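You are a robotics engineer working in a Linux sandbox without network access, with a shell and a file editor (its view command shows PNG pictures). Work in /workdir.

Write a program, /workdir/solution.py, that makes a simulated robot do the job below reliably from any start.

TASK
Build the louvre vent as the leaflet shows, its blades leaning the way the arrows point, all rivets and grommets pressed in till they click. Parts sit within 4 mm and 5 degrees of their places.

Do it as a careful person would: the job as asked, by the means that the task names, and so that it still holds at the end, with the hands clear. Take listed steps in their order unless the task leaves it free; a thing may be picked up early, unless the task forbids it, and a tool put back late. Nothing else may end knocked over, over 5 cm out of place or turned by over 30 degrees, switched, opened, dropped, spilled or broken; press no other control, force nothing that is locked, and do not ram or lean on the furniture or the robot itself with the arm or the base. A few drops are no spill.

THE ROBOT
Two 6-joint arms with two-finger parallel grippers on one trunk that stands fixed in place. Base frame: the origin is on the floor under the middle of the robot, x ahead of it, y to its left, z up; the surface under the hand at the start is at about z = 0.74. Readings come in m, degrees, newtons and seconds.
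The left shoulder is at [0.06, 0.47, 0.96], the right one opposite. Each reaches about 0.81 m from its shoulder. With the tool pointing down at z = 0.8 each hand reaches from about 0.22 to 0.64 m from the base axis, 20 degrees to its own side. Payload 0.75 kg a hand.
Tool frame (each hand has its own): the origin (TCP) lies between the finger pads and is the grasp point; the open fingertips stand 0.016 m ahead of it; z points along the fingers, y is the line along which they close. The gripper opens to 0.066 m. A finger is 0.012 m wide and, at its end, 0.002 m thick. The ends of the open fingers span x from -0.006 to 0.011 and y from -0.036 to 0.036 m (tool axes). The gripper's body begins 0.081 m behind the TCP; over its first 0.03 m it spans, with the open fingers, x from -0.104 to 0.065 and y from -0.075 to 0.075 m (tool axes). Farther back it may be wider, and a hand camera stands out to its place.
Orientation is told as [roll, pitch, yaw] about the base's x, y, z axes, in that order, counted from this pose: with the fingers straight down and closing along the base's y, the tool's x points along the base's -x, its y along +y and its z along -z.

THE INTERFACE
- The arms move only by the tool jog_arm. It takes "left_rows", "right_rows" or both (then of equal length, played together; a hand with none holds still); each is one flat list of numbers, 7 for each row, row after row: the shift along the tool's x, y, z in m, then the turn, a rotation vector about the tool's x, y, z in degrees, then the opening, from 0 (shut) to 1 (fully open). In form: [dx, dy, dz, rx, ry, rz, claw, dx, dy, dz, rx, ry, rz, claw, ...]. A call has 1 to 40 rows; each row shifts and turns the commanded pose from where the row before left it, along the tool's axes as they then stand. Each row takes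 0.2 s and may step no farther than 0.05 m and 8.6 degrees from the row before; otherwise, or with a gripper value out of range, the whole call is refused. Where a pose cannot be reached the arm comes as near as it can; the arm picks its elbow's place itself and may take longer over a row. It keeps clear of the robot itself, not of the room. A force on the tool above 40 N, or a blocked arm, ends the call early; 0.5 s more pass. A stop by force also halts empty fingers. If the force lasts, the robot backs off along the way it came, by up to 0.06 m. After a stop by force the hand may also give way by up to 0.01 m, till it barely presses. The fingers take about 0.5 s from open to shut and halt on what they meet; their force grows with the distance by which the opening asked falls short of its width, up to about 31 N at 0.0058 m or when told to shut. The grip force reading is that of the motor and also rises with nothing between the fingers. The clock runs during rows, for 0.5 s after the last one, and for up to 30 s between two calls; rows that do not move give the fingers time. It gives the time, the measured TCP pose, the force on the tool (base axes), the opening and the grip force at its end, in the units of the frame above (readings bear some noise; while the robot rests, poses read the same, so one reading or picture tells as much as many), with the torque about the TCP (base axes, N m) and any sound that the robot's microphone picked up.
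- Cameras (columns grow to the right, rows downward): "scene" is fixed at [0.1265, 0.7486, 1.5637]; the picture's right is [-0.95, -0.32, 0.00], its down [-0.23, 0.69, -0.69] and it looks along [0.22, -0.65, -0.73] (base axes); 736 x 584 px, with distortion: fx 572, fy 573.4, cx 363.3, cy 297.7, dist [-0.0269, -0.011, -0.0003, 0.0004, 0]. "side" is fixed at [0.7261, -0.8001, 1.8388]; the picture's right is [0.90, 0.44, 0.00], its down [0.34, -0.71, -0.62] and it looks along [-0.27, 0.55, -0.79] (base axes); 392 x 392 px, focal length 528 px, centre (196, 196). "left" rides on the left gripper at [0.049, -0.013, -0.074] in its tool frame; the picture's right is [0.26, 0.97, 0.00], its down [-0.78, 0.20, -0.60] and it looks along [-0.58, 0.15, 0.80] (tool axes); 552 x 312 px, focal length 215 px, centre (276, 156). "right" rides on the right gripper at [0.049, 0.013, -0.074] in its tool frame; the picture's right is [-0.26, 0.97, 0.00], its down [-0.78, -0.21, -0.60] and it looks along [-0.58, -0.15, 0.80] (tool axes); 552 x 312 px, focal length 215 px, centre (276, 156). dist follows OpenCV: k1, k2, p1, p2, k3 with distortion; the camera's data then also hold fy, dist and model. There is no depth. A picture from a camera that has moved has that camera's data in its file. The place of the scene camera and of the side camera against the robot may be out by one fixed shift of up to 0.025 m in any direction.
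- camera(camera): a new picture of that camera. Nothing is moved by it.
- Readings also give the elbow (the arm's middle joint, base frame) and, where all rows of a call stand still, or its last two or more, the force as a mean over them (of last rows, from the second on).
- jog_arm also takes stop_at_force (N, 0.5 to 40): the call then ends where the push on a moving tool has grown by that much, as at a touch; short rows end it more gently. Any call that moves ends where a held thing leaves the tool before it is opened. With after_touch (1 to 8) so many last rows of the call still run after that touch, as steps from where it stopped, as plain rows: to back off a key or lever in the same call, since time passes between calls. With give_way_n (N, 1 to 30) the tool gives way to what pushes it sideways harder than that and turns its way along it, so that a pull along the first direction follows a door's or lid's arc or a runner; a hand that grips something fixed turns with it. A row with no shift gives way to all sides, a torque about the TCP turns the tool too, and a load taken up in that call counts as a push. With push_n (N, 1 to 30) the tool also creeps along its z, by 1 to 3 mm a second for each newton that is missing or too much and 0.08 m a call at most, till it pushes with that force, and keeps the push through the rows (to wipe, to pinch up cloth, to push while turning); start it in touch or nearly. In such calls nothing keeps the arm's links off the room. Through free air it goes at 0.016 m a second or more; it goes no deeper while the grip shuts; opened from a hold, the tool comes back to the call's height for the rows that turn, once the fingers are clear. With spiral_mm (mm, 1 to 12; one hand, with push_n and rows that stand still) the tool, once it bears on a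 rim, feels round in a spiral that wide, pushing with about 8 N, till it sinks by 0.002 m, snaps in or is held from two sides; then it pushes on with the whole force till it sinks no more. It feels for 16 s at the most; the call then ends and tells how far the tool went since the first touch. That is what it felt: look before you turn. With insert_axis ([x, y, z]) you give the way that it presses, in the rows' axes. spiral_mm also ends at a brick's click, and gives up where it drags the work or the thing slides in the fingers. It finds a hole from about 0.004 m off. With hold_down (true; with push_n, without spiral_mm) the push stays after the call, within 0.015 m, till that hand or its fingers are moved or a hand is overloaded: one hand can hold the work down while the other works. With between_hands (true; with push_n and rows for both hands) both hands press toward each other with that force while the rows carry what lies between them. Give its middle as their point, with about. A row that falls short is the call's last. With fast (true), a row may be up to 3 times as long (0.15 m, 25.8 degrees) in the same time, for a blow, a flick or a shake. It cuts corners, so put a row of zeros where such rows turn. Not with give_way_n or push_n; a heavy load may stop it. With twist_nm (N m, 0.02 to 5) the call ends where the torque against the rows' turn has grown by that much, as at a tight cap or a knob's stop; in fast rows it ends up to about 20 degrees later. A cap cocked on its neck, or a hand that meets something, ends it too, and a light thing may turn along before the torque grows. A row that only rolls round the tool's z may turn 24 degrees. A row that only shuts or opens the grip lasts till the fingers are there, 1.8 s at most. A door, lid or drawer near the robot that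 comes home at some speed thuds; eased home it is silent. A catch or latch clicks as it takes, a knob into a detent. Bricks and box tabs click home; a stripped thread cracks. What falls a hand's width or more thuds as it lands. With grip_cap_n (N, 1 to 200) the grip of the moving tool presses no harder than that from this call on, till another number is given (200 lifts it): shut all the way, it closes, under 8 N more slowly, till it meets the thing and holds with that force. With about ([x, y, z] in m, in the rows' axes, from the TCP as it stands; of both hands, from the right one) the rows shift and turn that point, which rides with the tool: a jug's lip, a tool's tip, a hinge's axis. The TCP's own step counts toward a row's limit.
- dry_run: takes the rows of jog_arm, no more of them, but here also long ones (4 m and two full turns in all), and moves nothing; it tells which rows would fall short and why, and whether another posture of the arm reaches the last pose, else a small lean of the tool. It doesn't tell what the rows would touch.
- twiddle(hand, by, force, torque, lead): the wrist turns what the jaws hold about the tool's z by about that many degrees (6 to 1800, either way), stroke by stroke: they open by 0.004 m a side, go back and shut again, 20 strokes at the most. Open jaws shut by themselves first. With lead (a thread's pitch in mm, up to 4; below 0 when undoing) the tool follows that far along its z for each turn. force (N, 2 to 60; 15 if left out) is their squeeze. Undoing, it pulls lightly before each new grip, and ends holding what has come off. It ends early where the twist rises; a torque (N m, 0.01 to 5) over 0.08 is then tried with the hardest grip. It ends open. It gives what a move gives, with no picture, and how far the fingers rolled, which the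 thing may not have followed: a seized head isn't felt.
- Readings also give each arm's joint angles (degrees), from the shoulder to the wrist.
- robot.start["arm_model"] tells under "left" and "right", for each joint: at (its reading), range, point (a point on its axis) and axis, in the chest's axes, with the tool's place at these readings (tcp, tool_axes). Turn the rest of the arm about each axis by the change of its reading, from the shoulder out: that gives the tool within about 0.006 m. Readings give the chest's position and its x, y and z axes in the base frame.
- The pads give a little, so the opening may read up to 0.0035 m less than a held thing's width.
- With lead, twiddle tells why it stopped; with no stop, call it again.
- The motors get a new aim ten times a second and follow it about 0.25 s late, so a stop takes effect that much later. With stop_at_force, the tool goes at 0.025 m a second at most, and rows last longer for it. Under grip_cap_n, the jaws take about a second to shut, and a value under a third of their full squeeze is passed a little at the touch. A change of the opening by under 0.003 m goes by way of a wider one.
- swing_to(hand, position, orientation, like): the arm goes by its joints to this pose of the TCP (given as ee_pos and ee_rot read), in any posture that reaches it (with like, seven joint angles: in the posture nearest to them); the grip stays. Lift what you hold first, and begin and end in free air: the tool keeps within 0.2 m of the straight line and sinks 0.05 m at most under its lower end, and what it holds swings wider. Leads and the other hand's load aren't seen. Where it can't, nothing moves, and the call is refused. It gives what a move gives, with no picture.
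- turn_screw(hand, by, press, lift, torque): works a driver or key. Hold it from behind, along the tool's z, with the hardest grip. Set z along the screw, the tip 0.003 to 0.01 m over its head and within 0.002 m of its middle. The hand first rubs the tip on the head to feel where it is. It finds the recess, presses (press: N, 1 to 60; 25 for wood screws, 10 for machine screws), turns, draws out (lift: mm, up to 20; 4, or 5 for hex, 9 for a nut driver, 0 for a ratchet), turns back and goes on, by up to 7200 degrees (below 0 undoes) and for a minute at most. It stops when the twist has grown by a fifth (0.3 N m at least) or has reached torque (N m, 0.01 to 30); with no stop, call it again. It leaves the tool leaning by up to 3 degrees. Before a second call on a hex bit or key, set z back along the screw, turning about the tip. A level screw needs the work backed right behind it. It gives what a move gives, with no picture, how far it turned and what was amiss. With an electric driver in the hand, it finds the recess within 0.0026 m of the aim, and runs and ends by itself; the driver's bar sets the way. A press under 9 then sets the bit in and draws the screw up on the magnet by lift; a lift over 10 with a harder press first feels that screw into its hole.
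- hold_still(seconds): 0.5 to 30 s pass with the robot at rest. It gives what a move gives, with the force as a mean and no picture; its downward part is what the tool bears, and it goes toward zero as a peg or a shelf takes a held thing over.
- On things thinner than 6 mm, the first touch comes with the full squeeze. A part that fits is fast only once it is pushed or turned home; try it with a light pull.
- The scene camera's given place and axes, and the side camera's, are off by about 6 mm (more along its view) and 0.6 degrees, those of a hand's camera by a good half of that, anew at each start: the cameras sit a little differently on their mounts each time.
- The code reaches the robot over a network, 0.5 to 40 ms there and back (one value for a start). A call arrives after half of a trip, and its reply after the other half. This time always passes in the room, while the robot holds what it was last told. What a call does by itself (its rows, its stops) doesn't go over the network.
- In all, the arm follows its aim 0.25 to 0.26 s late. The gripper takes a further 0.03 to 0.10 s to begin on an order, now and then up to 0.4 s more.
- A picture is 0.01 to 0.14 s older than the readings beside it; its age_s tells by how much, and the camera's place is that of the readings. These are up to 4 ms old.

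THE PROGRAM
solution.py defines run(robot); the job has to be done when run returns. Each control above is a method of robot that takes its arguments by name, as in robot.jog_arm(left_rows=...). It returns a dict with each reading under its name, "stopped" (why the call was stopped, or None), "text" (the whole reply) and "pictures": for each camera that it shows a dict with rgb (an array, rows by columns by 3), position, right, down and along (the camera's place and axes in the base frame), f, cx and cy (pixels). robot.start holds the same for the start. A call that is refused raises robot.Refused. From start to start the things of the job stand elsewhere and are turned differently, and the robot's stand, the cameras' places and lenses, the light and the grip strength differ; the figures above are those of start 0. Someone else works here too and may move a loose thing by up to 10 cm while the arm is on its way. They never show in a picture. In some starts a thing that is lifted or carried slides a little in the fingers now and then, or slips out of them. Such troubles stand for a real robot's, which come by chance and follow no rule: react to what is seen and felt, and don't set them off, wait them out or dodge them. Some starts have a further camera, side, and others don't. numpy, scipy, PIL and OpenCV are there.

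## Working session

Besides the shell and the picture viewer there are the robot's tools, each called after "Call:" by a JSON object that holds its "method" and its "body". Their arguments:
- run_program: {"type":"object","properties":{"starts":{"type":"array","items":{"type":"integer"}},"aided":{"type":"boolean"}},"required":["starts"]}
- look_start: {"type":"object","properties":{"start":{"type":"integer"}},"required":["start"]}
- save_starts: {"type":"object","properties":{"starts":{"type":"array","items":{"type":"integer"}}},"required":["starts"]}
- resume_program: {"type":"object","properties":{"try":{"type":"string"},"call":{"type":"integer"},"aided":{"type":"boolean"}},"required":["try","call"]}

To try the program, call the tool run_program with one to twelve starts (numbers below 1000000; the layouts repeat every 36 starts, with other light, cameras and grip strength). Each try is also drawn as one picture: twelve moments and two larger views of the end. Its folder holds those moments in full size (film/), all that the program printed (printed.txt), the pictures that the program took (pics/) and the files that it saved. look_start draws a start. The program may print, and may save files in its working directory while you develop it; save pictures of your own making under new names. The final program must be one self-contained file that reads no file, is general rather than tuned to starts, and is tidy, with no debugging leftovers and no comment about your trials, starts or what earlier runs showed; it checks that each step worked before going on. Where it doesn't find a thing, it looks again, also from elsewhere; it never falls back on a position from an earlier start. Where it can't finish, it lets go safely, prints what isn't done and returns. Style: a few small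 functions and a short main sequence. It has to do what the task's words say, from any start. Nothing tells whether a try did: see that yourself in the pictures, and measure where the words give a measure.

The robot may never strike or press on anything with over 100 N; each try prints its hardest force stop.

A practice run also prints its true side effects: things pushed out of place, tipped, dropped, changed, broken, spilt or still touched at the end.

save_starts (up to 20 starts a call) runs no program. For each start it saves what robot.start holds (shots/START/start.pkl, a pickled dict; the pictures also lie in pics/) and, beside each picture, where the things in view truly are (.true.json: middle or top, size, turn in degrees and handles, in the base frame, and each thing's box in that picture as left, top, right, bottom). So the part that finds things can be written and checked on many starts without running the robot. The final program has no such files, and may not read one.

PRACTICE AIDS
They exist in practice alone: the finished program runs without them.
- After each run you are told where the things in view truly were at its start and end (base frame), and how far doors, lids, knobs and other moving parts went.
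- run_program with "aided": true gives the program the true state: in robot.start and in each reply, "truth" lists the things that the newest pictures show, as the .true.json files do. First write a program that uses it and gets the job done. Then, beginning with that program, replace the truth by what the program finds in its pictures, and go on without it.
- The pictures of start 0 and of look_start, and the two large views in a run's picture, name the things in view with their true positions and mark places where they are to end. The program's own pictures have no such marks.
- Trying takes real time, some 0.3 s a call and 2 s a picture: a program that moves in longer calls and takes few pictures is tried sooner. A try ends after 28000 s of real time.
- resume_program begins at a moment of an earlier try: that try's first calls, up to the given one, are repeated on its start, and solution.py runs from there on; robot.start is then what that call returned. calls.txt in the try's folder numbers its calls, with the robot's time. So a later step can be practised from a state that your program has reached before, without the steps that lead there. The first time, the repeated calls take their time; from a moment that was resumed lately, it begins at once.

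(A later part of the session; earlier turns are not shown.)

Call:
{"method": "run_program", "body": {"starts": [75,83,102,98,74,80,78,97,91,86,82,85], "aided": true}}

```text
start 75: the program ran to its end; ended at 1947 s after 1078 calls; force stops 1, the hardest at 44 N; side effects: none; picture: runs/015_start75/film.png
truly, at the start (base frame, m): insect screen middle [0.567, -0.215, 0.761], turned -90.0 degrees; slotted blade comb middle [0.37, 0.07, 0.775], turned 0.0 degrees; slotted blade comb middle [0.315, 0.07, 0.775], turned 0.0 degrees; louvre blade middle [0.305, -0.215, 0.775], turned -90.0 degrees; louvre blade middle [0.336, -0.215, 0.775], turned -90.0 degrees; louvre blade middle [0.367, -0.215, 0.775], turned -90.0 degrees; louvre blade middle [0.398, -0.215, 0.775], turned -90.0 degrees; louvre blade middle [0.429, -0.215, 0.775], turned -90.0 degrees; louvre blade middle [0.46, -0.215, 0.775], turned -90.0 degrees; face frame middle [0.535, 0.355, 0.77], turned -90.0 degrees; push rivet middle [0.298, 0.198, 0.763], turned 118.0 degrees; rubber grommet middle [0.32, 0.425, 0.768], turned -90.0 degrees; push rivet middle [0.307, 0.458, 0.763], turned 154.0 degrees; rubber grommet middle [0.32, 0.37, 0.768], turned -90.0 degrees; push rivet middle [0.413, 0.358, 0.759], turned 88.0 degrees; rubber grommet middle [0.32, 0.315, 0.768], turned -90.0 degrees
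truly, at the end (base frame, m): insect screen middle [0.529, 0.074, 0.771], turned -89.0 degrees; slotted blade comb middle [0.529, -0.014, 0.789], turned -89.0 degrees; slotted blade comb middle [0.526, 0.158, 0.789], turned -89.0 degrees; louvre blade middle [0.537, 0.071, 0.804], turned -89.0 degrees; louvre blade middle [0.561, 0.072, 0.804], turned -89.0 degrees; louvre blade middle [0.585, 0.072, 0.804], turned -89.0 degrees; louvre blade middle [0.465, 0.072, 0.804], turned -89.0 degrees; louvre blade middle [0.489, 0.071, 0.804], turned -89.0 degrees; louvre blade middle [0.513, 0.071, 0.804], turned -89.0 degrees; face frame middle [0.529, 0.073, 0.823], turned -89.0 degrees; push rivet middle [0.525, 0.371, 0.76], turned -18.0 degrees; rubber grommet middle [0.472, 0.194, 0.764], turned -17.0 degrees; push rivet middle [0.372, 0.426, 0.765], turned 147.0 degrees; rubber grommet middle [0.582, 0.195, 0.764], turned -48.0 degrees; push rivet middle [0.374, 0.371, 0.765], turned 135.0 degrees; rubber grommet middle [0.476, -0.05, 0.764], turned -30.0 degrees
the rivet is not where it was; that was attempt 1
the rivet has slid between the fingers; that was attempt 1
the rivet is not where it was; that was attempt 2
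the rivet is not where it was; that was attempt 3
the left arm was stopped; that was attempt 4
the rivet is not where it was; that was attempt 5
Not done, because the rivet is not where it was: fit rivets
calls 1078 pics 365 sim 1947.3 cpu 495

start 83: the program ran to its end; ended at 1712 s after 973 calls; force stops 0; side effects: none; picture: runs/015_start83/film.png
truly, at the start (base frame, m): insect screen middle [0.567, -0.315, 0.761], turned -90.0 degrees; slotted blade comb middle [0.37, -0.03, 0.775], turned 0.0 degrees; slotted blade comb middle [0.315, -0.03, 0.775], turned 0.0 degrees; louvre blade middle [0.305, -0.315, 0.775], turned -90.0 degrees; louvre blade middle [0.336, -0.315, 0.775], turned -90.0 degrees; louvre blade middle [0.367, -0.315, 0.775], turned -90.0 degrees; louvre blade middle [0.398, -0.315, 0.775], turned -90.0 degrees; louvre blade middle [0.429, -0.315, 0.775], turned -90.0 degrees; louvre blade middle [0.46, -0.315, 0.775], turned -90.0 degrees; face frame middle [0.535, 0.255, 0.77], turned -90.0 degrees; push rivet middle [0.413, 0.216, 0.759], turned 89.0 degrees; rubber grommet middle [0.32, 0.325, 0.768], turned -90.0 degrees; push rivet middle [0.417, 0.384, 0.751], turned 99.0 degrees; rubber grommet middle [0.32, 0.27, 0.768], turned -90.0 degrees; push rivet middle [0.336, 0.424, 0.747], turned -172.0 degrees; rubber grommet middle [0.32, 0.215, 0.768], turned -90.0 degrees
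truly, at the end (base frame, m): insect screen middle [0.526, -0.034, 0.771], turned -90.0 degrees; slotted blade comb middle [0.524, -0.118, 0.789], turned -90.0 degrees; slotted blade comb middle [0.525, 0.054, 0.789], turned -90.0 degrees; louvre blade middle [0.533, -0.033, 0.804], turned -90.0 degrees; louvre blade middle [0.557, -0.033, 0.804], turned -90.0 degrees; louvre blade middle [0.581, -0.031, 0.804], turned -90.0 degrees; louvre blade middle [0.461, -0.032, 0.804], turned -90.0 degrees; louvre blade middle [0.485, -0.032, 0.804], turned -90.0 degrees; louvre blade middle [0.509, -0.033, 0.804], turned -90.0 degrees; face frame middle [0.524, -0.032, 0.823], turned -90.0 degrees; push rivet middle [0.431, 0.03, 0.816], turned 162.0 degrees; rubber grommet middle [0.471, 0.09, 0.764], turned -59.0 degrees; push rivet middle [0.619, 0.03, 0.816], turned 129.0 degrees; rubber grommet middle [0.581, 0.09, 0.764], turned -75.0 degrees; push rivet middle [0.619, -0.094, 0.816], turned -102.0 degrees; rubber grommet middle [0.47, -0.154, 0.764], turned -58.0 degrees
the rivet is not where it was; that was attempt 1
calls 973 pics 311 sim 1712.2 cpu 418

start 102: the program ran to its end; ended at 2108 s after 1229 calls; force stops 1, the hardest at 43 N; side effects: none; picture: runs/015_start102/film.png
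truly, at the start (base frame, m): insect screen middle [0.567, -0.315, 0.761], turned -90.0 degrees; slotted blade comb middle [0.37, -0.03, 0.775], turned 0.0 degrees; slotted blade comb middle [0.315, -0.03, 0.775], turned 0.0 degrees; louvre blade middle [0.305, -0.315, 0.775], turned -90.0 degrees; louvre blade middle [0.336, -0.315, 0.775], turned -90.0 degrees; louvre blade middle [0.367, -0.315, 0.775], turned -90.0 degrees; louvre blade middle [0.398, -0.315, 0.775], turned -90.0 degrees; louvre blade middle [0.429, -0.315, 0.775], turned -90.0 degrees; louvre blade middle [0.46, -0.315, 0.775], turned -90.0 degrees; face frame middle [0.53, 0.295, 0.77], turned 101.0 degrees; push rivet middle [0.313, 0.416, 0.747], turned 18.0 degrees; rubber grommet middle [0.32, 0.325, 0.768], turned -90.0 degrees; push rivet middle [0.363, 0.103, 0.763], turned -39.0 degrees; rubber grommet middle [0.32, 0.27, 0.768], turned -90.0 degrees; push rivet middle [0.273, 0.321, 0.751], turned 2.0 degrees; rubber grommet middle [0.32, 0.215, 0.768], turned -90.0 degrees
truly, at the end (base frame, m): insect screen middle [0.467, -0.03, 0.771], turned -90.0 degrees; slotted blade comb middle [0.468, -0.115, 0.789], turned -90.0 degrees; slotted blade comb middle [0.468, 0.057, 0.789], turned -90.0 degrees; louvre blade middle [0.477, -0.03, 0.804], turned -90.0 degrees; louvre blade middle [0.501, -0.03, 0.804], turned -90.0 degrees; louvre blade middle [0.525, -0.029, 0.804], turned -90.0 degrees; louvre blade middle [0.405, -0.029, 0.804], turned -90.0 degrees; louvre blade middle [0.429, -0.03, 0.804], turned -90.0 degrees; louvre blade middle [0.453, -0.03, 0.804], turned -90.0 degrees; face frame middle [0.468, -0.028, 0.823], turned -90.0 degrees; rubber grommet middle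 [0.412, 0.093, 0.764], turned -47.0 degrees; push rivet middle [0.561, 0.033, 0.816], turned -54.0 degrees; rubber grommet middle [0.522, 0.093, 0.764], turned -44.0 degrees; push rivet middle [0.374, -0.091, 0.816], turned 47.0 degrees; rubber grommet middle [0.413, -0.151, 0.764], turned -21.0 degrees; push rivet middle [0.562, -0.091, 0.816], turned -45.0 degrees
the rivet is not seen over its place; that was attempt 1
the rivet is not where it was; that was attempt 1
the left arm was stopped; that was attempt 1
the rivet is not where it was; that was attempt 2
l
    if s.t > CAP: raise SystemError('time cap')
                  ^^^^^^^^^^^^^^^^^^^^^^^^^^^^^
SystemError: time cap

calls 1230 pics 411 sim 2107.7 cpu 362

start 98: the program ran to its end; ended at 1246 s after 679 calls; force stops 0; side effects: none; picture: runs/015_start98/film.png
truly, at the start (base frame, m): insect screen middle [0.667, -0.315, 0.761], turned -90.0 degrees; slotted blade comb middle [0.47, -0.03, 0.775], turned 0.0 degrees; slotted blade comb middle [0.415, -0.03, 0.775], turned 0.0 degrees; louvre blade middle [0.405, -0.315, 0.775], turned -90.0 degrees; louvre blade middle [0.436, -0.315, 0.775], turned -90.0 degrees; louvre blade middle [0.467, -0.315, 0.775], turned -90.0 degrees; louvre blade middle [0.498, -0.315, 0.775], turned -90.0 degrees; louvre blade middle [0.529, -0.315, 0.775], turned -90.0 degrees; louvre blade middle [0.56, -0.315, 0.775], turned -90.0 degrees; face frame middle [0.64, 0.273, 0.77], turned 11.0 degrees; push rivet middle [0.459, 0.467, 0.748], turned -142.0 degrees; rubber grommet middle [0.42, 0.325, 0.768], turned -90.0 degrees; push rivet middle [0.375, 0.035, 0.751], turned -131.0 degrees; rubber grommet middle [0.42, 0.27, 0.768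], turned -90.0 degrees; push rivet middle [0.497, 0.407, 0.751], turned -120.0 degrees; rubber grommet middle [0.42, 0.215, 0.768], turned -90.0 degrees
truly, at the end (base frame, m): insect screen middle [0.628, -0.029, 0.771], turned -90.0 degrees; slotted blade comb middle [0.629, -0.115, 0.789], turned -90.0 degrees; slotted blade comb middle [0.519, -0.028, 0.757], turned 3.0 degrees; louvre blade middle [0.412, -0.315, 0.775], turned -90.0 degrees; louvre blade middle [0.443, -0.315, 0.775], turned -90.0 degrees; louvre blade middle [0.474, -0.315, 0.775], turned -90.0 degrees; louvre blade middle [0.505, -0.315, 0.775], turned -90.0 degrees; louvre blade middle [0.536, -0.315, 0.775], turned -90.0 degrees; louvre blade middle [0.567, -0.314, 0.775], turned -90.0 degrees; face frame middle [0.646, 0.273, 0.77], turned 11.0 degrees; push rivet middle [0.478, 0.324, 0.765], turned -62.0 degrees; rubber grommet middle [0.573, 0.093, 0.764], turned -45.0 degrees; push rivet middle [0.478, 0.159, 0.765], turned -144.0 degrees; rubber grommet middle [0.683, 0.093, 0.764], turned -58.0 degrees; push rivet middle [0.479, 0.214, 0.765], turned 26.0 degrees; rubber grommet middle [0.575, -0.151, 0.764], turned -44.0 degrees
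the left arm was stopped; that was attempt 1
the left arm was stopped; that was attempt 2
the comb is not where it was; that was attempt 3
the comb is not where it was; that was attempt 4
the comb is not where it was; that was attempt 5
Not done, because the comb is not where it was: fit combs, fit blades, fit frame, fit rivets
calls 679 pics 187 sim 1245.5 cpu 226

start 74: the program ran to its end; ended at 842 s after 374 calls; force stops 0; side effects: none; picture: runs/015_start74/film.png
truly, at the start (base frame, m): insect screen middle [0.567, -0.215, 0.761], turned -90.0 degrees; slotted blade comb middle [0.37, 0.07, 0.775], turned 0.0 degrees; slotted blade comb middle [0.315, 0.07, 0.775], turned 0.0 degrees; louvre blade middle [0.305, -0.215, 0.775], turned -90.0 degrees; louvre blade middle [0.336, -0.215, 0.775], turned -90.0 degrees; louvre blade middle [0.367, -0.215, 0.775], turned -90.0 degrees; louvre blade middle [0.398, -0.215, 0.775], turned -90.0 degrees; louvre blade middle [0.429, -0.215, 0.775], turned -90.0 degrees; louvre blade middle [0.46, -0.215, 0.775], turned -90.0 degrees; face frame middle [0.578, 0.431, 0.768], turned -180.0 degrees; push rivet middle [0.429, 0.416, 0.763], turned 77.0 degrees; rubber grommet middle [0.32, 0.425, 0.768], turned -90.0 degrees; push rivet middle [0.432, 0.505, 0.751], turned 80.0 degrees; rubber grommet middle [0.32, 0.37, 0.768], turned -90.0 degrees; push rivet middle [0.454, 0.359, 0.763], turned 13.0 degrees; rubber grommet middle [0.32, 0.315, 0.768], turned -90.0 degrees
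truly, at the end (base frame, m): insect screen middle [0.567, -0.215, 0.761], turned -90.0 degrees; slotted blade comb middle [0.37, 0.07, 0.775], turned 0.0 degrees; slotted blade comb middle [0.315, 0.07, 0.775], turned 0.0 degrees; louvre blade middle [0.305, -0.215, 0.775], turned -90.0 degrees; louvre blade middle [0.336, -0.215, 0.775], turned -90.0 degrees; louvre blade middle [0.367, -0.215, 0.775], turned -90.0 degrees; louvre blade middle [0.398, -0.215, 0.775], turned -90.0 degrees; louvre blade middle [0.429, -0.215, 0.775], turned -90.0 degrees; louvre blade middle [0.46, -0.215, 0.775], turned -90.0 degrees; face frame middle [0.578, 0.431, 0.768], turned -180.0 degrees; push rivet middle [0.374, 0.26, 0.765], turned 61.0 degrees; rubber grommet middle [0.32, 0.425, 0.768], turned -90.0 degrees; push rivet middle [0.455, 0.249, 0.759], turned -30.0 degrees; rubber grommet middle [0.32, 0.37, 0.768], turned -90.0 degrees; push rivet middle [0.375, 0.315, 0.765], turned 29.0 degrees; rubber grommet middle [0.32, 0.315, 0.768], turned -90.0 degrees
the left hand met something; that was attempt 1
the left hand met something; that was attempt 2
the left hand met something; that was attempt 3
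the rivet is not seen over its place; that was attempt 4
the rivet is not seen over its place; that was attempt 5
Not done, because the rivet is not seen over its place: bring kit near, fit grommets, fit screen, fit combs, fit blades, fit frame, fit rivets
calls 374 pics 90 sim 842.0 cpu 221

start 80: the program ran to its end; ended at 1503 s after 934 calls; force stops 0; side effects: none; picture: runs/015_start80/film.png
truly, at the start (base frame, m): insect screen middle [0.617, -0.415, 0.761], turned -90.0 degrees; slotted blade comb middle [0.42, -0.13, 0.775], turned 0.0 degrees; slotted blade comb middle [0.365, -0.13, 0.775], turned 0.0 degrees; louvre blade middle [0.355, -0.415, 0.775], turned -90.0 degrees; louvre blade middle [0.386, -0.415, 0.775], turned -90.0 degrees; louvre blade middle [0.417, -0.415, 0.775], turned -90.0 degrees; louvre blade middle [0.448, -0.415, 0.775], turned -90.0 degrees; louvre blade middle [0.479, -0.415, 0.775], turned -90.0 degrees; louvre blade middle [0.51, -0.415, 0.775], turned -90.0 degrees; face frame middle [0.585, 0.155, 0.77], turned -90.0 degrees; push rivet middle [0.389, 0.274, 0.751], turned -18.0 degrees; rubber grommet middle [0.37, 0.225, 0.768], turned -90.0 degrees; push rivet middle [0.447, 0.313, 0.751], turned 141.0 degrees; rubber grommet middle [0.37, 0.17, 0.768], turned -90.0 degrees; push rivet middle [0.453, 0.251, 0.763], turned 159.0 degrees; rubber grommet middle [0.37, 0.115, 0.768], turned -90.0 degrees
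truly, at the end (base frame, m): insect screen middle [0.499, -0.127, 0.771], turned -89.0 degrees; slotted blade comb middle [0.5, -0.213, 0.789], turned -89.0 degrees; slotted blade comb middle [0.497, -0.04, 0.789], turned -89.0 degrees; louvre blade middle [0.507, -0.125, 0.804], turned 91.0 degrees; louvre blade middle [0.531, -0.125, 0.804], turned -89.0 degrees; louvre blade middle [0.555, -0.126, 0.804], turned -89.0 degrees; louvre blade middle [0.435, -0.128, 0.804], turned -89.0 degrees; louvre blade middle [0.459, -0.128, 0.804], turned -89.0 degrees; louvre blade middle [0.483, -0.126, 0.804], turned -89.0 degrees; face frame middle [0.499, -0.126, 0.823], turned -89.0 degrees; push rivet middle [0.407, -0.19, 0.816], turned -68.0 degrees; rubber grommet middle [0.442, -0.005, 0.764], turned -121.0 degrees; push rivet middle [0.592, -0.062, 0.816], turned 114.0 degrees; rubber grommet middle [0.552, -0.003, 0.764], turned -30.0 degrees; push rivet middle [0.595, -0.186, 0.816], turned 84.0 degrees; rubber grommet middle [0.447, -0.249, 0.764], turned -89.0 degrees
the right arm was stopped; that was attempt 1
the board was not gripped; that was attempt 2
the board was not gripped; that was attempt 3
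the board was not gripped; that was attempt 4
the board was not gripped; that was attempt 5
Not done, because the board was not gripped: clear away
calls 934 pics 312 sim 1503.2 cpu 242

start 78: the program ran to its end; ended at 1711 s after 1055 calls; force stops 0; side effects: none; picture: runs/015_start78/film.png
truly, at the start (base frame, m): insect screen middle [0.667, -0.315, 0.761], turned -90.0 degrees; slotted blade comb middle [0.47, -0.03, 0.775], turned 0.0 degrees; slotted blade comb middle [0.415, -0.03, 0.775], turned 0.0 degrees; louvre blade middle [0.405, -0.315, 0.775], turned -90.0 degrees; louvre blade middle [0.436, -0.315, 0.775], turned -90.0 degrees; louvre blade middle [0.467, -0.315, 0.775], turned -90.0 degrees; louvre blade middle [0.498, -0.315, 0.775], turned -90.0 degrees; louvre blade middle [0.529, -0.315, 0.775], turned -90.0 degrees; louvre blade middle [0.56, -0.315, 0.775], turned -90.0 degrees; face frame middle [0.639, 0.33, 0.77], turned 8.0 degrees; push rivet middle [0.515, 0.149, 0.763], turned -61.0 degrees; rubber grommet middle [0.42, 0.325, 0.768], turned -90.0 degrees; push rivet middle [0.387, 0.024, 0.763], turned 179.0 degrees; rubber grommet middle [0.42, 0.27, 0.768], turned -90.0 degrees; push rivet middle [0.4, 0.386, 0.751], turned 99.0 degrees; rubber grommet middle [0.42, 0.215, 0.768], turned -90.0 degrees
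truly, at the end (base frame, m): insect screen middle [0.623, -0.03, 0.771], turned -89.0 degrees; slotted blade comb middle [0.624, -0.116, 0.789], turned -89.0 degrees; slotted blade comb middle [0.62, 0.056, 0.789], turned -89.0 degrees; louvre blade middle [0.631, -0.031, 0.804], turned -89.0 degrees; louvre blade middle [0.655, -0.031, 0.804], turned -89.0 degrees; louvre blade middle [0.678, -0.028, 0.804], turned -89.0 degrees; louvre blade middle [0.559, -0.032, 0.804], turned -89.0 degrees; louvre blade middle [0.583, -0.033, 0.804], turned -89.0 degrees; louvre blade middle [0.607, -0.032, 0.804], turned -89.0 degrees; face frame middle [0.622, -0.031, 0.823], turned -89.0 degrees; push rivet middle [0.527, 0.029, 0.816], turned -1.0 degrees; rubber grommet middle [0.565, 0.09, 0.764], turned -56.0 degrees; push rivet middle [0.715, 0.034, 0.816], turned 112.0 degrees; rubber grommet middle [0.675, 0.093, 0.764], turned -74.0 degrees; push rivet middle [0.53, -0.095, 0.816], turned 71.0 degrees; rubber grommet middle [0.571, -0.154, 0.764], turned -72.0 degrees
the frame has slid between the fingers; that was attempt 1
calls 1055 pics 329 sim 1711.3 cpu 254

start 97: the program ran to its end; ended at 736 s after 267 calls; force stops 0; side effects: none; picture: runs/015_start97/film.png
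truly, at the start (base frame, m): insect screen middle [0.567, -0.315, 0.761], turned -90.0 degrees; slotted blade comb middle [0.37, -0.03, 0.775], turned 0.0 degrees; slotted blade comb middle [0.315, -0.03, 0.775], turned 0.0 degrees; louvre blade middle [0.305, -0.315, 0.775], turned -90.0 degrees; louvre blade middle [0.336, -0.315, 0.775], turned -90.0 degrees; louvre blade middle [0.367, -0.315, 0.775], turned -90.0 degrees; louvre blade middle [0.398, -0.315, 0.775], turned -90.0 degrees; louvre blade middle [0.429, -0.315, 0.775], turned -90.0 degrees; louvre blade middle [0.46, -0.315, 0.775], turned -90.0 degrees; face frame middle [0.563, 0.337, 0.768], turned -93.0 degrees; push rivet middle [0.439, 0.197, 0.763], turned -41.0 degrees; rubber grommet middle [0.32, 0.325, 0.768], turned -90.0 degrees; push rivet middle [0.268, 0.296, 0.751], turned 0.0 degrees; rubber grommet middle [0.32, 0.27, 0.768], turned -90.0 degrees; push rivet middle [0.352, 0.418, 0.751], turned 90.0 degrees; rubber grommet middle [0.32, 0.215, 0.768], turned -90.0 degrees
truly, at the end (base frame, m): insect screen middle [0.576, -0.305, 0.761], turned -87.0 degrees; slotted blade comb middle [0.362, -0.03, 0.775], turned 3.0 degrees; slotted blade comb middle [0.307, -0.033, 0.775], turned 3.0 degrees; louvre blade middle [0.31, -0.319, 0.775], turned -87.0 degrees; louvre blade middle [0.341, -0.317, 0.775], turned -87.0 degrees; louvre blade middle [0.372, -0.315, 0.775], turned -87.0 degrees; louvre blade middle [0.403, -0.314, 0.775], turned -87.0 degrees; louvre blade middle [0.434, -0.312, 0.775], turned -87.0 degrees; louvre blade middle [0.465, -0.31, 0.775], turned -87.0 degrees; face frame middle [0.544, 0.35, 0.767], turned -92.0 degrees; push rivet middle [0.356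, 0.16, 0.765], turned -52.0 degrees; rubber grommet middle [0.293, 0.321, 0.768], turned -87.0 degrees; push rivet middle [0.353, 0.213, 0.765], turned 79.0 degrees; rubber grommet middle [0.296, 0.266, 0.768], turned -87.0 degrees; push rivet middle [0.351, 0.269, 0.765], turned 141.0 degrees; rubber grommet middle [0.299, 0.211, 0.768], turned -87.0 degrees
the grommet is not where it was; that was attempt 1
the grommet is not where it was; that was attempt 2
the grommet could not be brought to its place; that was attempt 3
the grommet could not be brought to its place; that was attempt 4
the grommet could not be brought to its place; that was attempt 5
Not done, because the grommet could not be brought to its place: fit grommets, fit screen, fit combs, fit blades, fit frame, fit rivets
calls 267 pics 76 sim 736.1 cpu 196

start 91: the program ran to its end; ended at 1544 s after 542 calls; force stops 0; side effects: none; picture: runs/015_start91/film.png
truly, at the start (base frame, m): insect screen middle [0.617, -0.415, 0.761], turned -90.0 degrees; slotted blade comb middle [0.42, -0.13, 0.775], turned 0.0 degrees; slotted blade comb middle [0.365, -0.13, 0.775], turned 0.0 degrees; louvre blade middle [0.355, -0.415, 0.775], turned -90.0 degrees; louvre blade middle [0.386, -0.415, 0.775], turned -90.0 degrees; louvre blade middle [0.417, -0.415, 0.775], turned -90.0 degrees; louvre blade middle [0.448, -0.415, 0.775], turned -90.0 degrees; louvre blade middle [0.479, -0.415, 0.775], turned -90.0 degrees; louvre blade middle [0.51, -0.415, 0.775], turned -90.0 degrees; face frame middle [0.58, 0.252, 0.77], turned 112.0 degrees; push rivet middle [0.36, -0.008, 0.763], turned -56.0 degrees; rubber grommet middle [0.37, 0.225, 0.768], turned -90.0 degrees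; push rivet middle [0.61, 0.079, 0.763], turned -91.0 degrees; rubber grommet middle [0.37, 0.17, 0.768], turned -90.0 degrees; push rivet middle [0.647, 0.085, 0.763], turned -145.0 degrees; rubber grommet middle [0.37, 0.115, 0.768], turned -90.0 degrees
truly, at the end (base frame, m): insect screen middle [0.621, -0.409, 0.761], turned -89.0 degrees; slotted blade comb middle [0.419, -0.127, 0.775], turned 1.0 degrees; slotted blade comb middle [0.365, -0.127, 0.775], turned 1.0 degrees; louvre blade middle [0.359, -0.412, 0.775], turned -89.0 degrees; louvre blade middle [0.39, -0.412, 0.775], turned -89.0 degrees; louvre blade middle [0.421, -0.411, 0.775], turned -89.0 degrees; louvre blade middle [0.452, -0.411, 0.775], turned -89.0 degrees; louvre blade middle [0.483, -0.411, 0.775], turned -89.0 degrees; louvre blade middle [0.514, -0.41, 0.775], turned -89.0 degrees; face frame middle [0.577, 0.258, 0.77], turned 112.0 degrees; push rivet middle [0.42, 0.228, 0.765], turned -27.0 degrees; rubber grommet middle [0.364, 0.228, 0.768], turned -89.0 degrees; push rivet middle [0.421, 0.119, 0.765], turned -76.0 degrees; rubber grommet middle [0.366, 0.173, 0.768], turned -89.0 degrees; push rivet middle [0.422, 0.063, 0.765], turned -131.0 degrees; rubber grommet middle [0.367, 0.118, 0.768], turned -89.0 degrees
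the rivet is not where it was; that was attempt 1
the rivet was not found; that was attempt 2
the rivet was not found; that was attempt 3
the grommet is not where it was; that was attempt 1
the grommet is not where it was; that was attempt 2
the grommet could not be brought to its place; that was attempt 3
the grommet could not be brought to its place; that was attempt 4
the grommet could not be brought to its place; that was attempt 5
Not done, because the grommet could not be brought to its place: fit grommets, fit screen, fit combs, fit blades, fit frame, fit rivets
calls 542 pics 161 sim 1544.4 cpu 324

start 86: the program ran to its end; ended at 1556 s after 928 calls; force stops 0; side effects: none; picture: runs/015_start86/film.png
truly, at the start (base frame, m): insect screen middle [0.567, -0.315, 0.761], turned -90.0 degrees; slotted blade comb middle [0.37, -0.03, 0.775], turned 0.0 degrees; slotted blade comb middle [0.315, -0.03, 0.775], turned 0.0 degrees; louvre blade middle [0.305, -0.315, 0.775], turned -90.0 degrees; louvre blade middle [0.336, -0.315, 0.775], turned -90.0 degrees; louvre blade middle [0.367, -0.315, 0.775], turned -90.0 degrees; louvre blade middle [0.398, -0.315, 0.775], turned -90.0 degrees; louvre blade middle [0.429, -0.315, 0.775], turned -90.0 degrees; louvre blade middle [0.46, -0.315, 0.775], turned -90.0 degrees; face frame middle [0.513, 0.343, 0.77], turned -4.0 degrees; push rivet middle [0.274, 0.283, 0.751], turned -179.0 degrees; rubber grommet middle [0.32, 0.325, 0.768], turned -90.0 degrees; push rivet middle [0.381, 0.415, 0.751], turned -21.0 degrees; rubber grommet middle [0.32, 0.27, 0.768], turned -90.0 degrees; push rivet middle [0.505, 0.158, 0.763], turned 162.0 degrees; rubber grommet middle [0.32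, 0.215, 0.768], turned -90.0 degrees
truly, at the end (base frame, m): insect screen middle [0.528, -0.028, 0.771], turned -90.0 degrees; slotted blade comb middle [0.528, -0.113, 0.789], turned -90.0 degrees; slotted blade comb middle [0.527, 0.057, 0.789], turned -90.0 degrees; louvre blade middle [0.536, -0.028, 0.804], turned -90.0 degrees; louvre blade middle [0.56, -0.028, 0.804], turned -90.0 degrees; louvre blade middle [0.584, -0.028, 0.804], turned -90.0 degrees; louvre blade middle [0.464, -0.029, 0.804], turned -90.0 degrees; louvre blade middle [0.488, -0.029, 0.804], turned -90.0 degrees; louvre blade middle [0.512, -0.029, 0.804], turned -90.0 degrees; face frame middle [0.527, -0.027, 0.823], turned -90.0 degrees; push rivet middle [0.434, 0.034, 0.816], turned -179.0 degrees; rubber grommet middle [0.472, 0.094, 0.764], turned -75.0 degrees; push rivet middle [0.435, -0.09, 0.816], turned 27.0 degrees; rubber grommet middle [0.582, 0.095, 0.764], turned -28.0 degrees; push rivet middle [0.623, -0.088, 0.816], turned 129.0 degrees; push rivet middle [0.622, 0.036, 0.816], turned 63.0 degrees
calls 928 pics 291 sim 1556.2 cpu 226

start 82: the program ran to its end; ended at 1545 s after 914 calls; force stops 0; side effects: none; picture: runs/015_start82/film.png
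truly, at the start (base frame, m): insect screen middle [0.567, -0.315, 0.761], turned -90.0 degrees; slotted blade comb middle [0.37, -0.03, 0.775], turned 0.0 degrees; slotted blade comb middle [0.315, -0.03, 0.775], turned 0.0 degrees; louvre blade middle [0.305, -0.315, 0.775], turned -90.0 degrees; louvre blade middle [0.336, -0.315, 0.775], turned -90.0 degrees; louvre blade middle [0.367, -0.315, 0.775], turned -90.0 degrees; louvre blade middle [0.398, -0.315, 0.775], turned -90.0 degrees; louvre blade middle [0.429, -0.315, 0.775], turned -90.0 degrees; louvre blade middle [0.46, -0.315, 0.775], turned -90.0 degrees; face frame middle [0.52, 0.32, 0.77], turned 92.0 degrees; push rivet middle [0.276, 0.022, 0.751], turned -118.0 degrees; rubber grommet middle [0.32, 0.325, 0.768], turned -90.0 degrees; push rivet middle [0.647, 0.164, 0.763], turned 151.0 degrees; rubber grommet middle [0.32, 0.27, 0.768], turned -90.0 degrees; push rivet middle [0.282, 0.135, 0.763], turned -105.0 degrees; rubber grommet middle [0.32, 0.215, 0.768], turned -90.0 degrees
truly, at the end (base frame, m): insect screen middle [0.521, -0.028, 0.771], turned -91.0 degrees; slotted blade comb middle [0.52, -0.114, 0.789], turned -91.0 degrees; slotted blade comb middle [0.521, 0.057, 0.789], turned -91.0 degrees; louvre blade middle [0.529, -0.03, 0.804], turned -91.0 degrees; louvre blade middle [0.553, -0.029, 0.804], turned -91.0 degrees; louvre blade middle [0.577, -0.028, 0.804], turned -91.0 degrees; louvre blade middle [0.457, -0.029, 0.804], turned -91.0 degrees; louvre blade middle [0.481, -0.028, 0.804], turned -91.0 degrees; louvre blade middle [0.505, -0.03, 0.804], turned -91.0 degrees; face frame middle [0.52, -0.03, 0.823], turned -91.0 degrees; push rivet middle [0.426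, -0.09, 0.816], turned -108.0 degrees; rubber grommet middle [0.467, 0.094, 0.764], turned -55.0 degrees; push rivet middle [0.615, 0.032, 0.816], turned 109.0 degrees; rubber grommet middle [0.577, 0.092, 0.764], turned -48.0 degrees; push rivet middle [0.427, 0.034, 0.816], turned -47.0 degrees; rubber grommet middle [0.464, -0.15, 0.764], turned -91.0 degrees
calls 914 pics 303 sim 1545.3 cpu 263

start 85: the program ran to its end; ended at 2028 s after 1187 calls; force stops 0; side effects: none; picture: runs/015_start85/film.png
truly, at the start (base frame, m): insect screen middle [0.567, -0.315, 0.761], turned -90.0 degrees; slotted blade comb middle [0.37, -0.03, 0.775], turned 0.0 degrees; slotted blade comb middle [0.315, -0.03, 0.775], turned 0.0 degrees; louvre blade middle [0.305, -0.315, 0.775], turned -90.0 degrees; louvre blade middle [0.336, -0.315, 0.775], turned -90.0 degrees; louvre blade middle [0.367, -0.315, 0.775], turned -90.0 degrees; louvre blade middle [0.398, -0.315, 0.775], turned -90.0 degrees; louvre blade middle [0.429, -0.315, 0.775], turned -90.0 degrees; louvre blade middle [0.46, -0.315, 0.775], turned -90.0 degrees; face frame middle [0.551, 0.304, 0.769], turned -90.0 degrees; push rivet middle [0.498, 0.181, 0.763], turned 93.0 degrees; rubber grommet middle [0.32, 0.325, 0.768], turned -90.0 degrees; push rivet middle [0.443, 0.133, 0.763], turned 94.0 degrees; rubber grommet middle [0.32, 0.27, 0.768], turned -90.0 degrees; push rivet middle [0.354, 0.434, 0.747], turned 2.0 degrees; rubber grommet middle [0.32, 0.215, 0.768], turned -90.0 degrees
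truly, at the end (base frame, m): insect screen middle [0.523, -0.03, 0.771], turned -91.0 degrees; slotted blade comb middle [0.519, -0.116, 0.789], turned -92.0 degrees; slotted blade comb middle [0.525, 0.056, 0.789], turned -92.0 degrees; louvre blade middle [0.531, -0.031, 0.804], turned -92.0 degrees; louvre blade middle [0.555, -0.032, 0.804], turned -92.0 degrees; louvre blade middle [0.579, -0.033, 0.804], turned -92.0 degrees; louvre blade middle [0.459, -0.029, 0.804], turned -92.0 degrees; louvre blade middle [0.483, -0.029, 0.804], turned -92.0 degrees; louvre blade middle [0.507, -0.029, 0.804], turned -92.0 degrees; face frame middle [0.522, -0.031, 0.823], turned -92.0 degrees; push rivet middle [0.615, -0.095, 0.816], turned 114.0 degrees; rubber grommet middle [0.472, 0.093, 0.764], turned -77.0 degrees; push rivet middle [0.427, -0.089, 0.816], turned 30.0 degrees; rubber grommet middle [0.581, 0.09, 0.764], turned -77.0 degrees; push rivet middle [0.431, 0.034, 0.816], turned -125.0 degrees; rubber grommet middle [0.464, -0.151, 0.764], turned -103.0 degrees
the rivet does not go in; that was attempt 1
the rivet is not where it was; that was attempt 2
the rivet is not where it was; that was attempt 3
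calls 1187 pics 338 sim 2027.6 cpu 392
```

```bash
cd /workdir; ls; cat tmp/p1.txt | tail -40; cat tmp/p2.txt | tail -40; wc -l src/*.py
```

```text
P.pkl
arm0.py
ba0.pkl
ba0.py
ba1.py
blk.sh
body.py
build.py
cams34.pkl
cl.py
crop.py
debug.py
dev.py
dims.py
dv.py
ed.py
fake.py
fing.py
geo.py
kin.py
lg.sh
loc6.pkl
model0.py
mont.py
offl.py
pics
runs
sh.py
shots
show.py
solution.py
src
start0
summ.py
t.py
t1.py
t10.py
t11.py
t12.py
t13.py
t14.py
t15.py
t16.py
t17.py
t18.py
t19.py
t2.py
t20.py
t21.py
t3.py
t4.py
t5.py
t6.py
t7.py
t8.py
t9.py
tmp
tr.py
truth.py
v34
17 -100,430 U h 3 L50>42(36,w15)@10,290 L42>50(11,w15)@-150,355 36s
23 33,158 163 h 2 L40>50(8,w15)@-150,300 1s
35 103,500 U h 1 L45>45(27,w15)@10,290 L40>50(6,w15)@-150,245 33s
10 28,319 U h 0 L45>45(28,w15)@-70,180 L40>50(6,w15)@-150,190 58s
15 56,308 94 h 2 L50>40(5,w15)@-150,300 1s
12 -225,445 310 h 1 L40>50(8,w15)@-150,245 4s
30 -19,374 U h 2 L50>40(29,w15)@10,290 L40>50(6,w15)@-150,300 187s
35 39,501 54 h 1 L33>60(22,w15)@-150,245 222s
1 -40,13 242 h 1 slide L0>30(24,w22)@10,290 L50>40(5,w15)@-150,245 223s
16 48,33 297 h 3 slide R30>30(31,w22)@-180,125 L40>50(6,w15)@-150,355 71s
/workdir/t21.py:8: RuntimeWarning: invalid value encountered in arccos
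  ln=lambda T:np.arccos(-T[2,2])/DEG
16 10,340 155 h 1 L15>nan(26,w22)@-180,125 L40>50(6,w15)@-150,245 91s
11 -183,518 88 h 2 L40>50(5,w15)@-150,300 1s
22 10,190 161 h 0 L42>50(15,w15)@-150,190 51s
20 -37,477 U h 2 L45>45(28,w15)@10,290 L40>50(6,w15)@-150,300 134s
12 -147,440 45 h 2 L50>40(5,w15)@-150,300 2s
34 -170,437 140 h 2 L33>60(25,w15)@-150,300 130s
35 -111,489 72 h 2 L50>40(5,w15)@-150,300 2s
1 -75,505 103 h 2 L50>40(5,w15)@-150,300 2s
12 -144,519 U h 1 L45>45(35,w15)@-180,125 L30>60(14,w15)@-150,245 175s
15 23,14 161 h 2 L30>60(26,w15)@-150,300 74s
30 -235,143 237 h 0 L42>50(12,w15)@-150,190 70s
11 -24,503 246 h 1 L40>50(6,w15)@-150,245 1s
13 -68,463 279 h 2 L30>30(27,w15)@-70,180 L40>50(6,w15)@-150,300 183s
35 -2,56 38 h 0 slide L30>30(31,w15)@10,290 L40>50(5,w15)@-150,190 242s
34 55,335 146 h 3 L30>60(18,w15)@-150,355 139s
21 -95,464 221 h 1 L40>50(7,w15)@-150,245 15s
2 -88,467 301 h 1 L30>60(16,w15)@-150,245 140s
15 -183,89 65 h 0 L40>50(6,w15)@-150,190 2s
28 49,52 U h 1 R45>47(43,w15)@-180,125 L40>50(6,w15)@-150,245 94s
19 -70,502 82 h 3 L50>40(5,w15)@-150,355 3s
3 -147,482 U h 0 L45>45(26,w15)@10,290 L50>40(5,w15)@-150,190 78s
3 47,57 U h 3 L50>40(35,w15)@10,290 L50>40(5,w15)@-150,355 98s
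18 -201,109 U h 3 L45>45(29,w15)@10,290 L40>50(6,w15)@-150,355 104s
11 77,500 U h 1 L50>40(28,w15)@10,290 L40>50(6,w15)@-150,245 39s
24 -232,96 164 h 0 L30>15(25,w22)@10,290 L50>40(5,w15)@-150,190 179s
3 35,27 352 h 3 L30>30(25,w15)@10,290 L50>40(5,w15)@-150,355 103s
29 -28,201 U h 0 L50>42(33,w15)@-180,125 L40>50(6,w15)@-150,190 64s
21 67,291 257 h 3 L33>60(19,w15)@-150,355 44s
22 76,349 U h 0 L45>45(29,w15)@-70,180 L40>50(5,w15)@-150,190 43s
15 -212,503 340 h 0 L40>50(5,w15)@-150,190 1s
   77 src/a_geom.py
  175 src/c_match.py
   85 src/d_kin.py
  135 src/e_shapes.py
  170 src/f_belief.py
  163 src/g_arm.py
  118 src/h_cell.py
  156 src/i_find.py
  370 src/j_hold.py
  106 src/k_main.py
 1555 total
```

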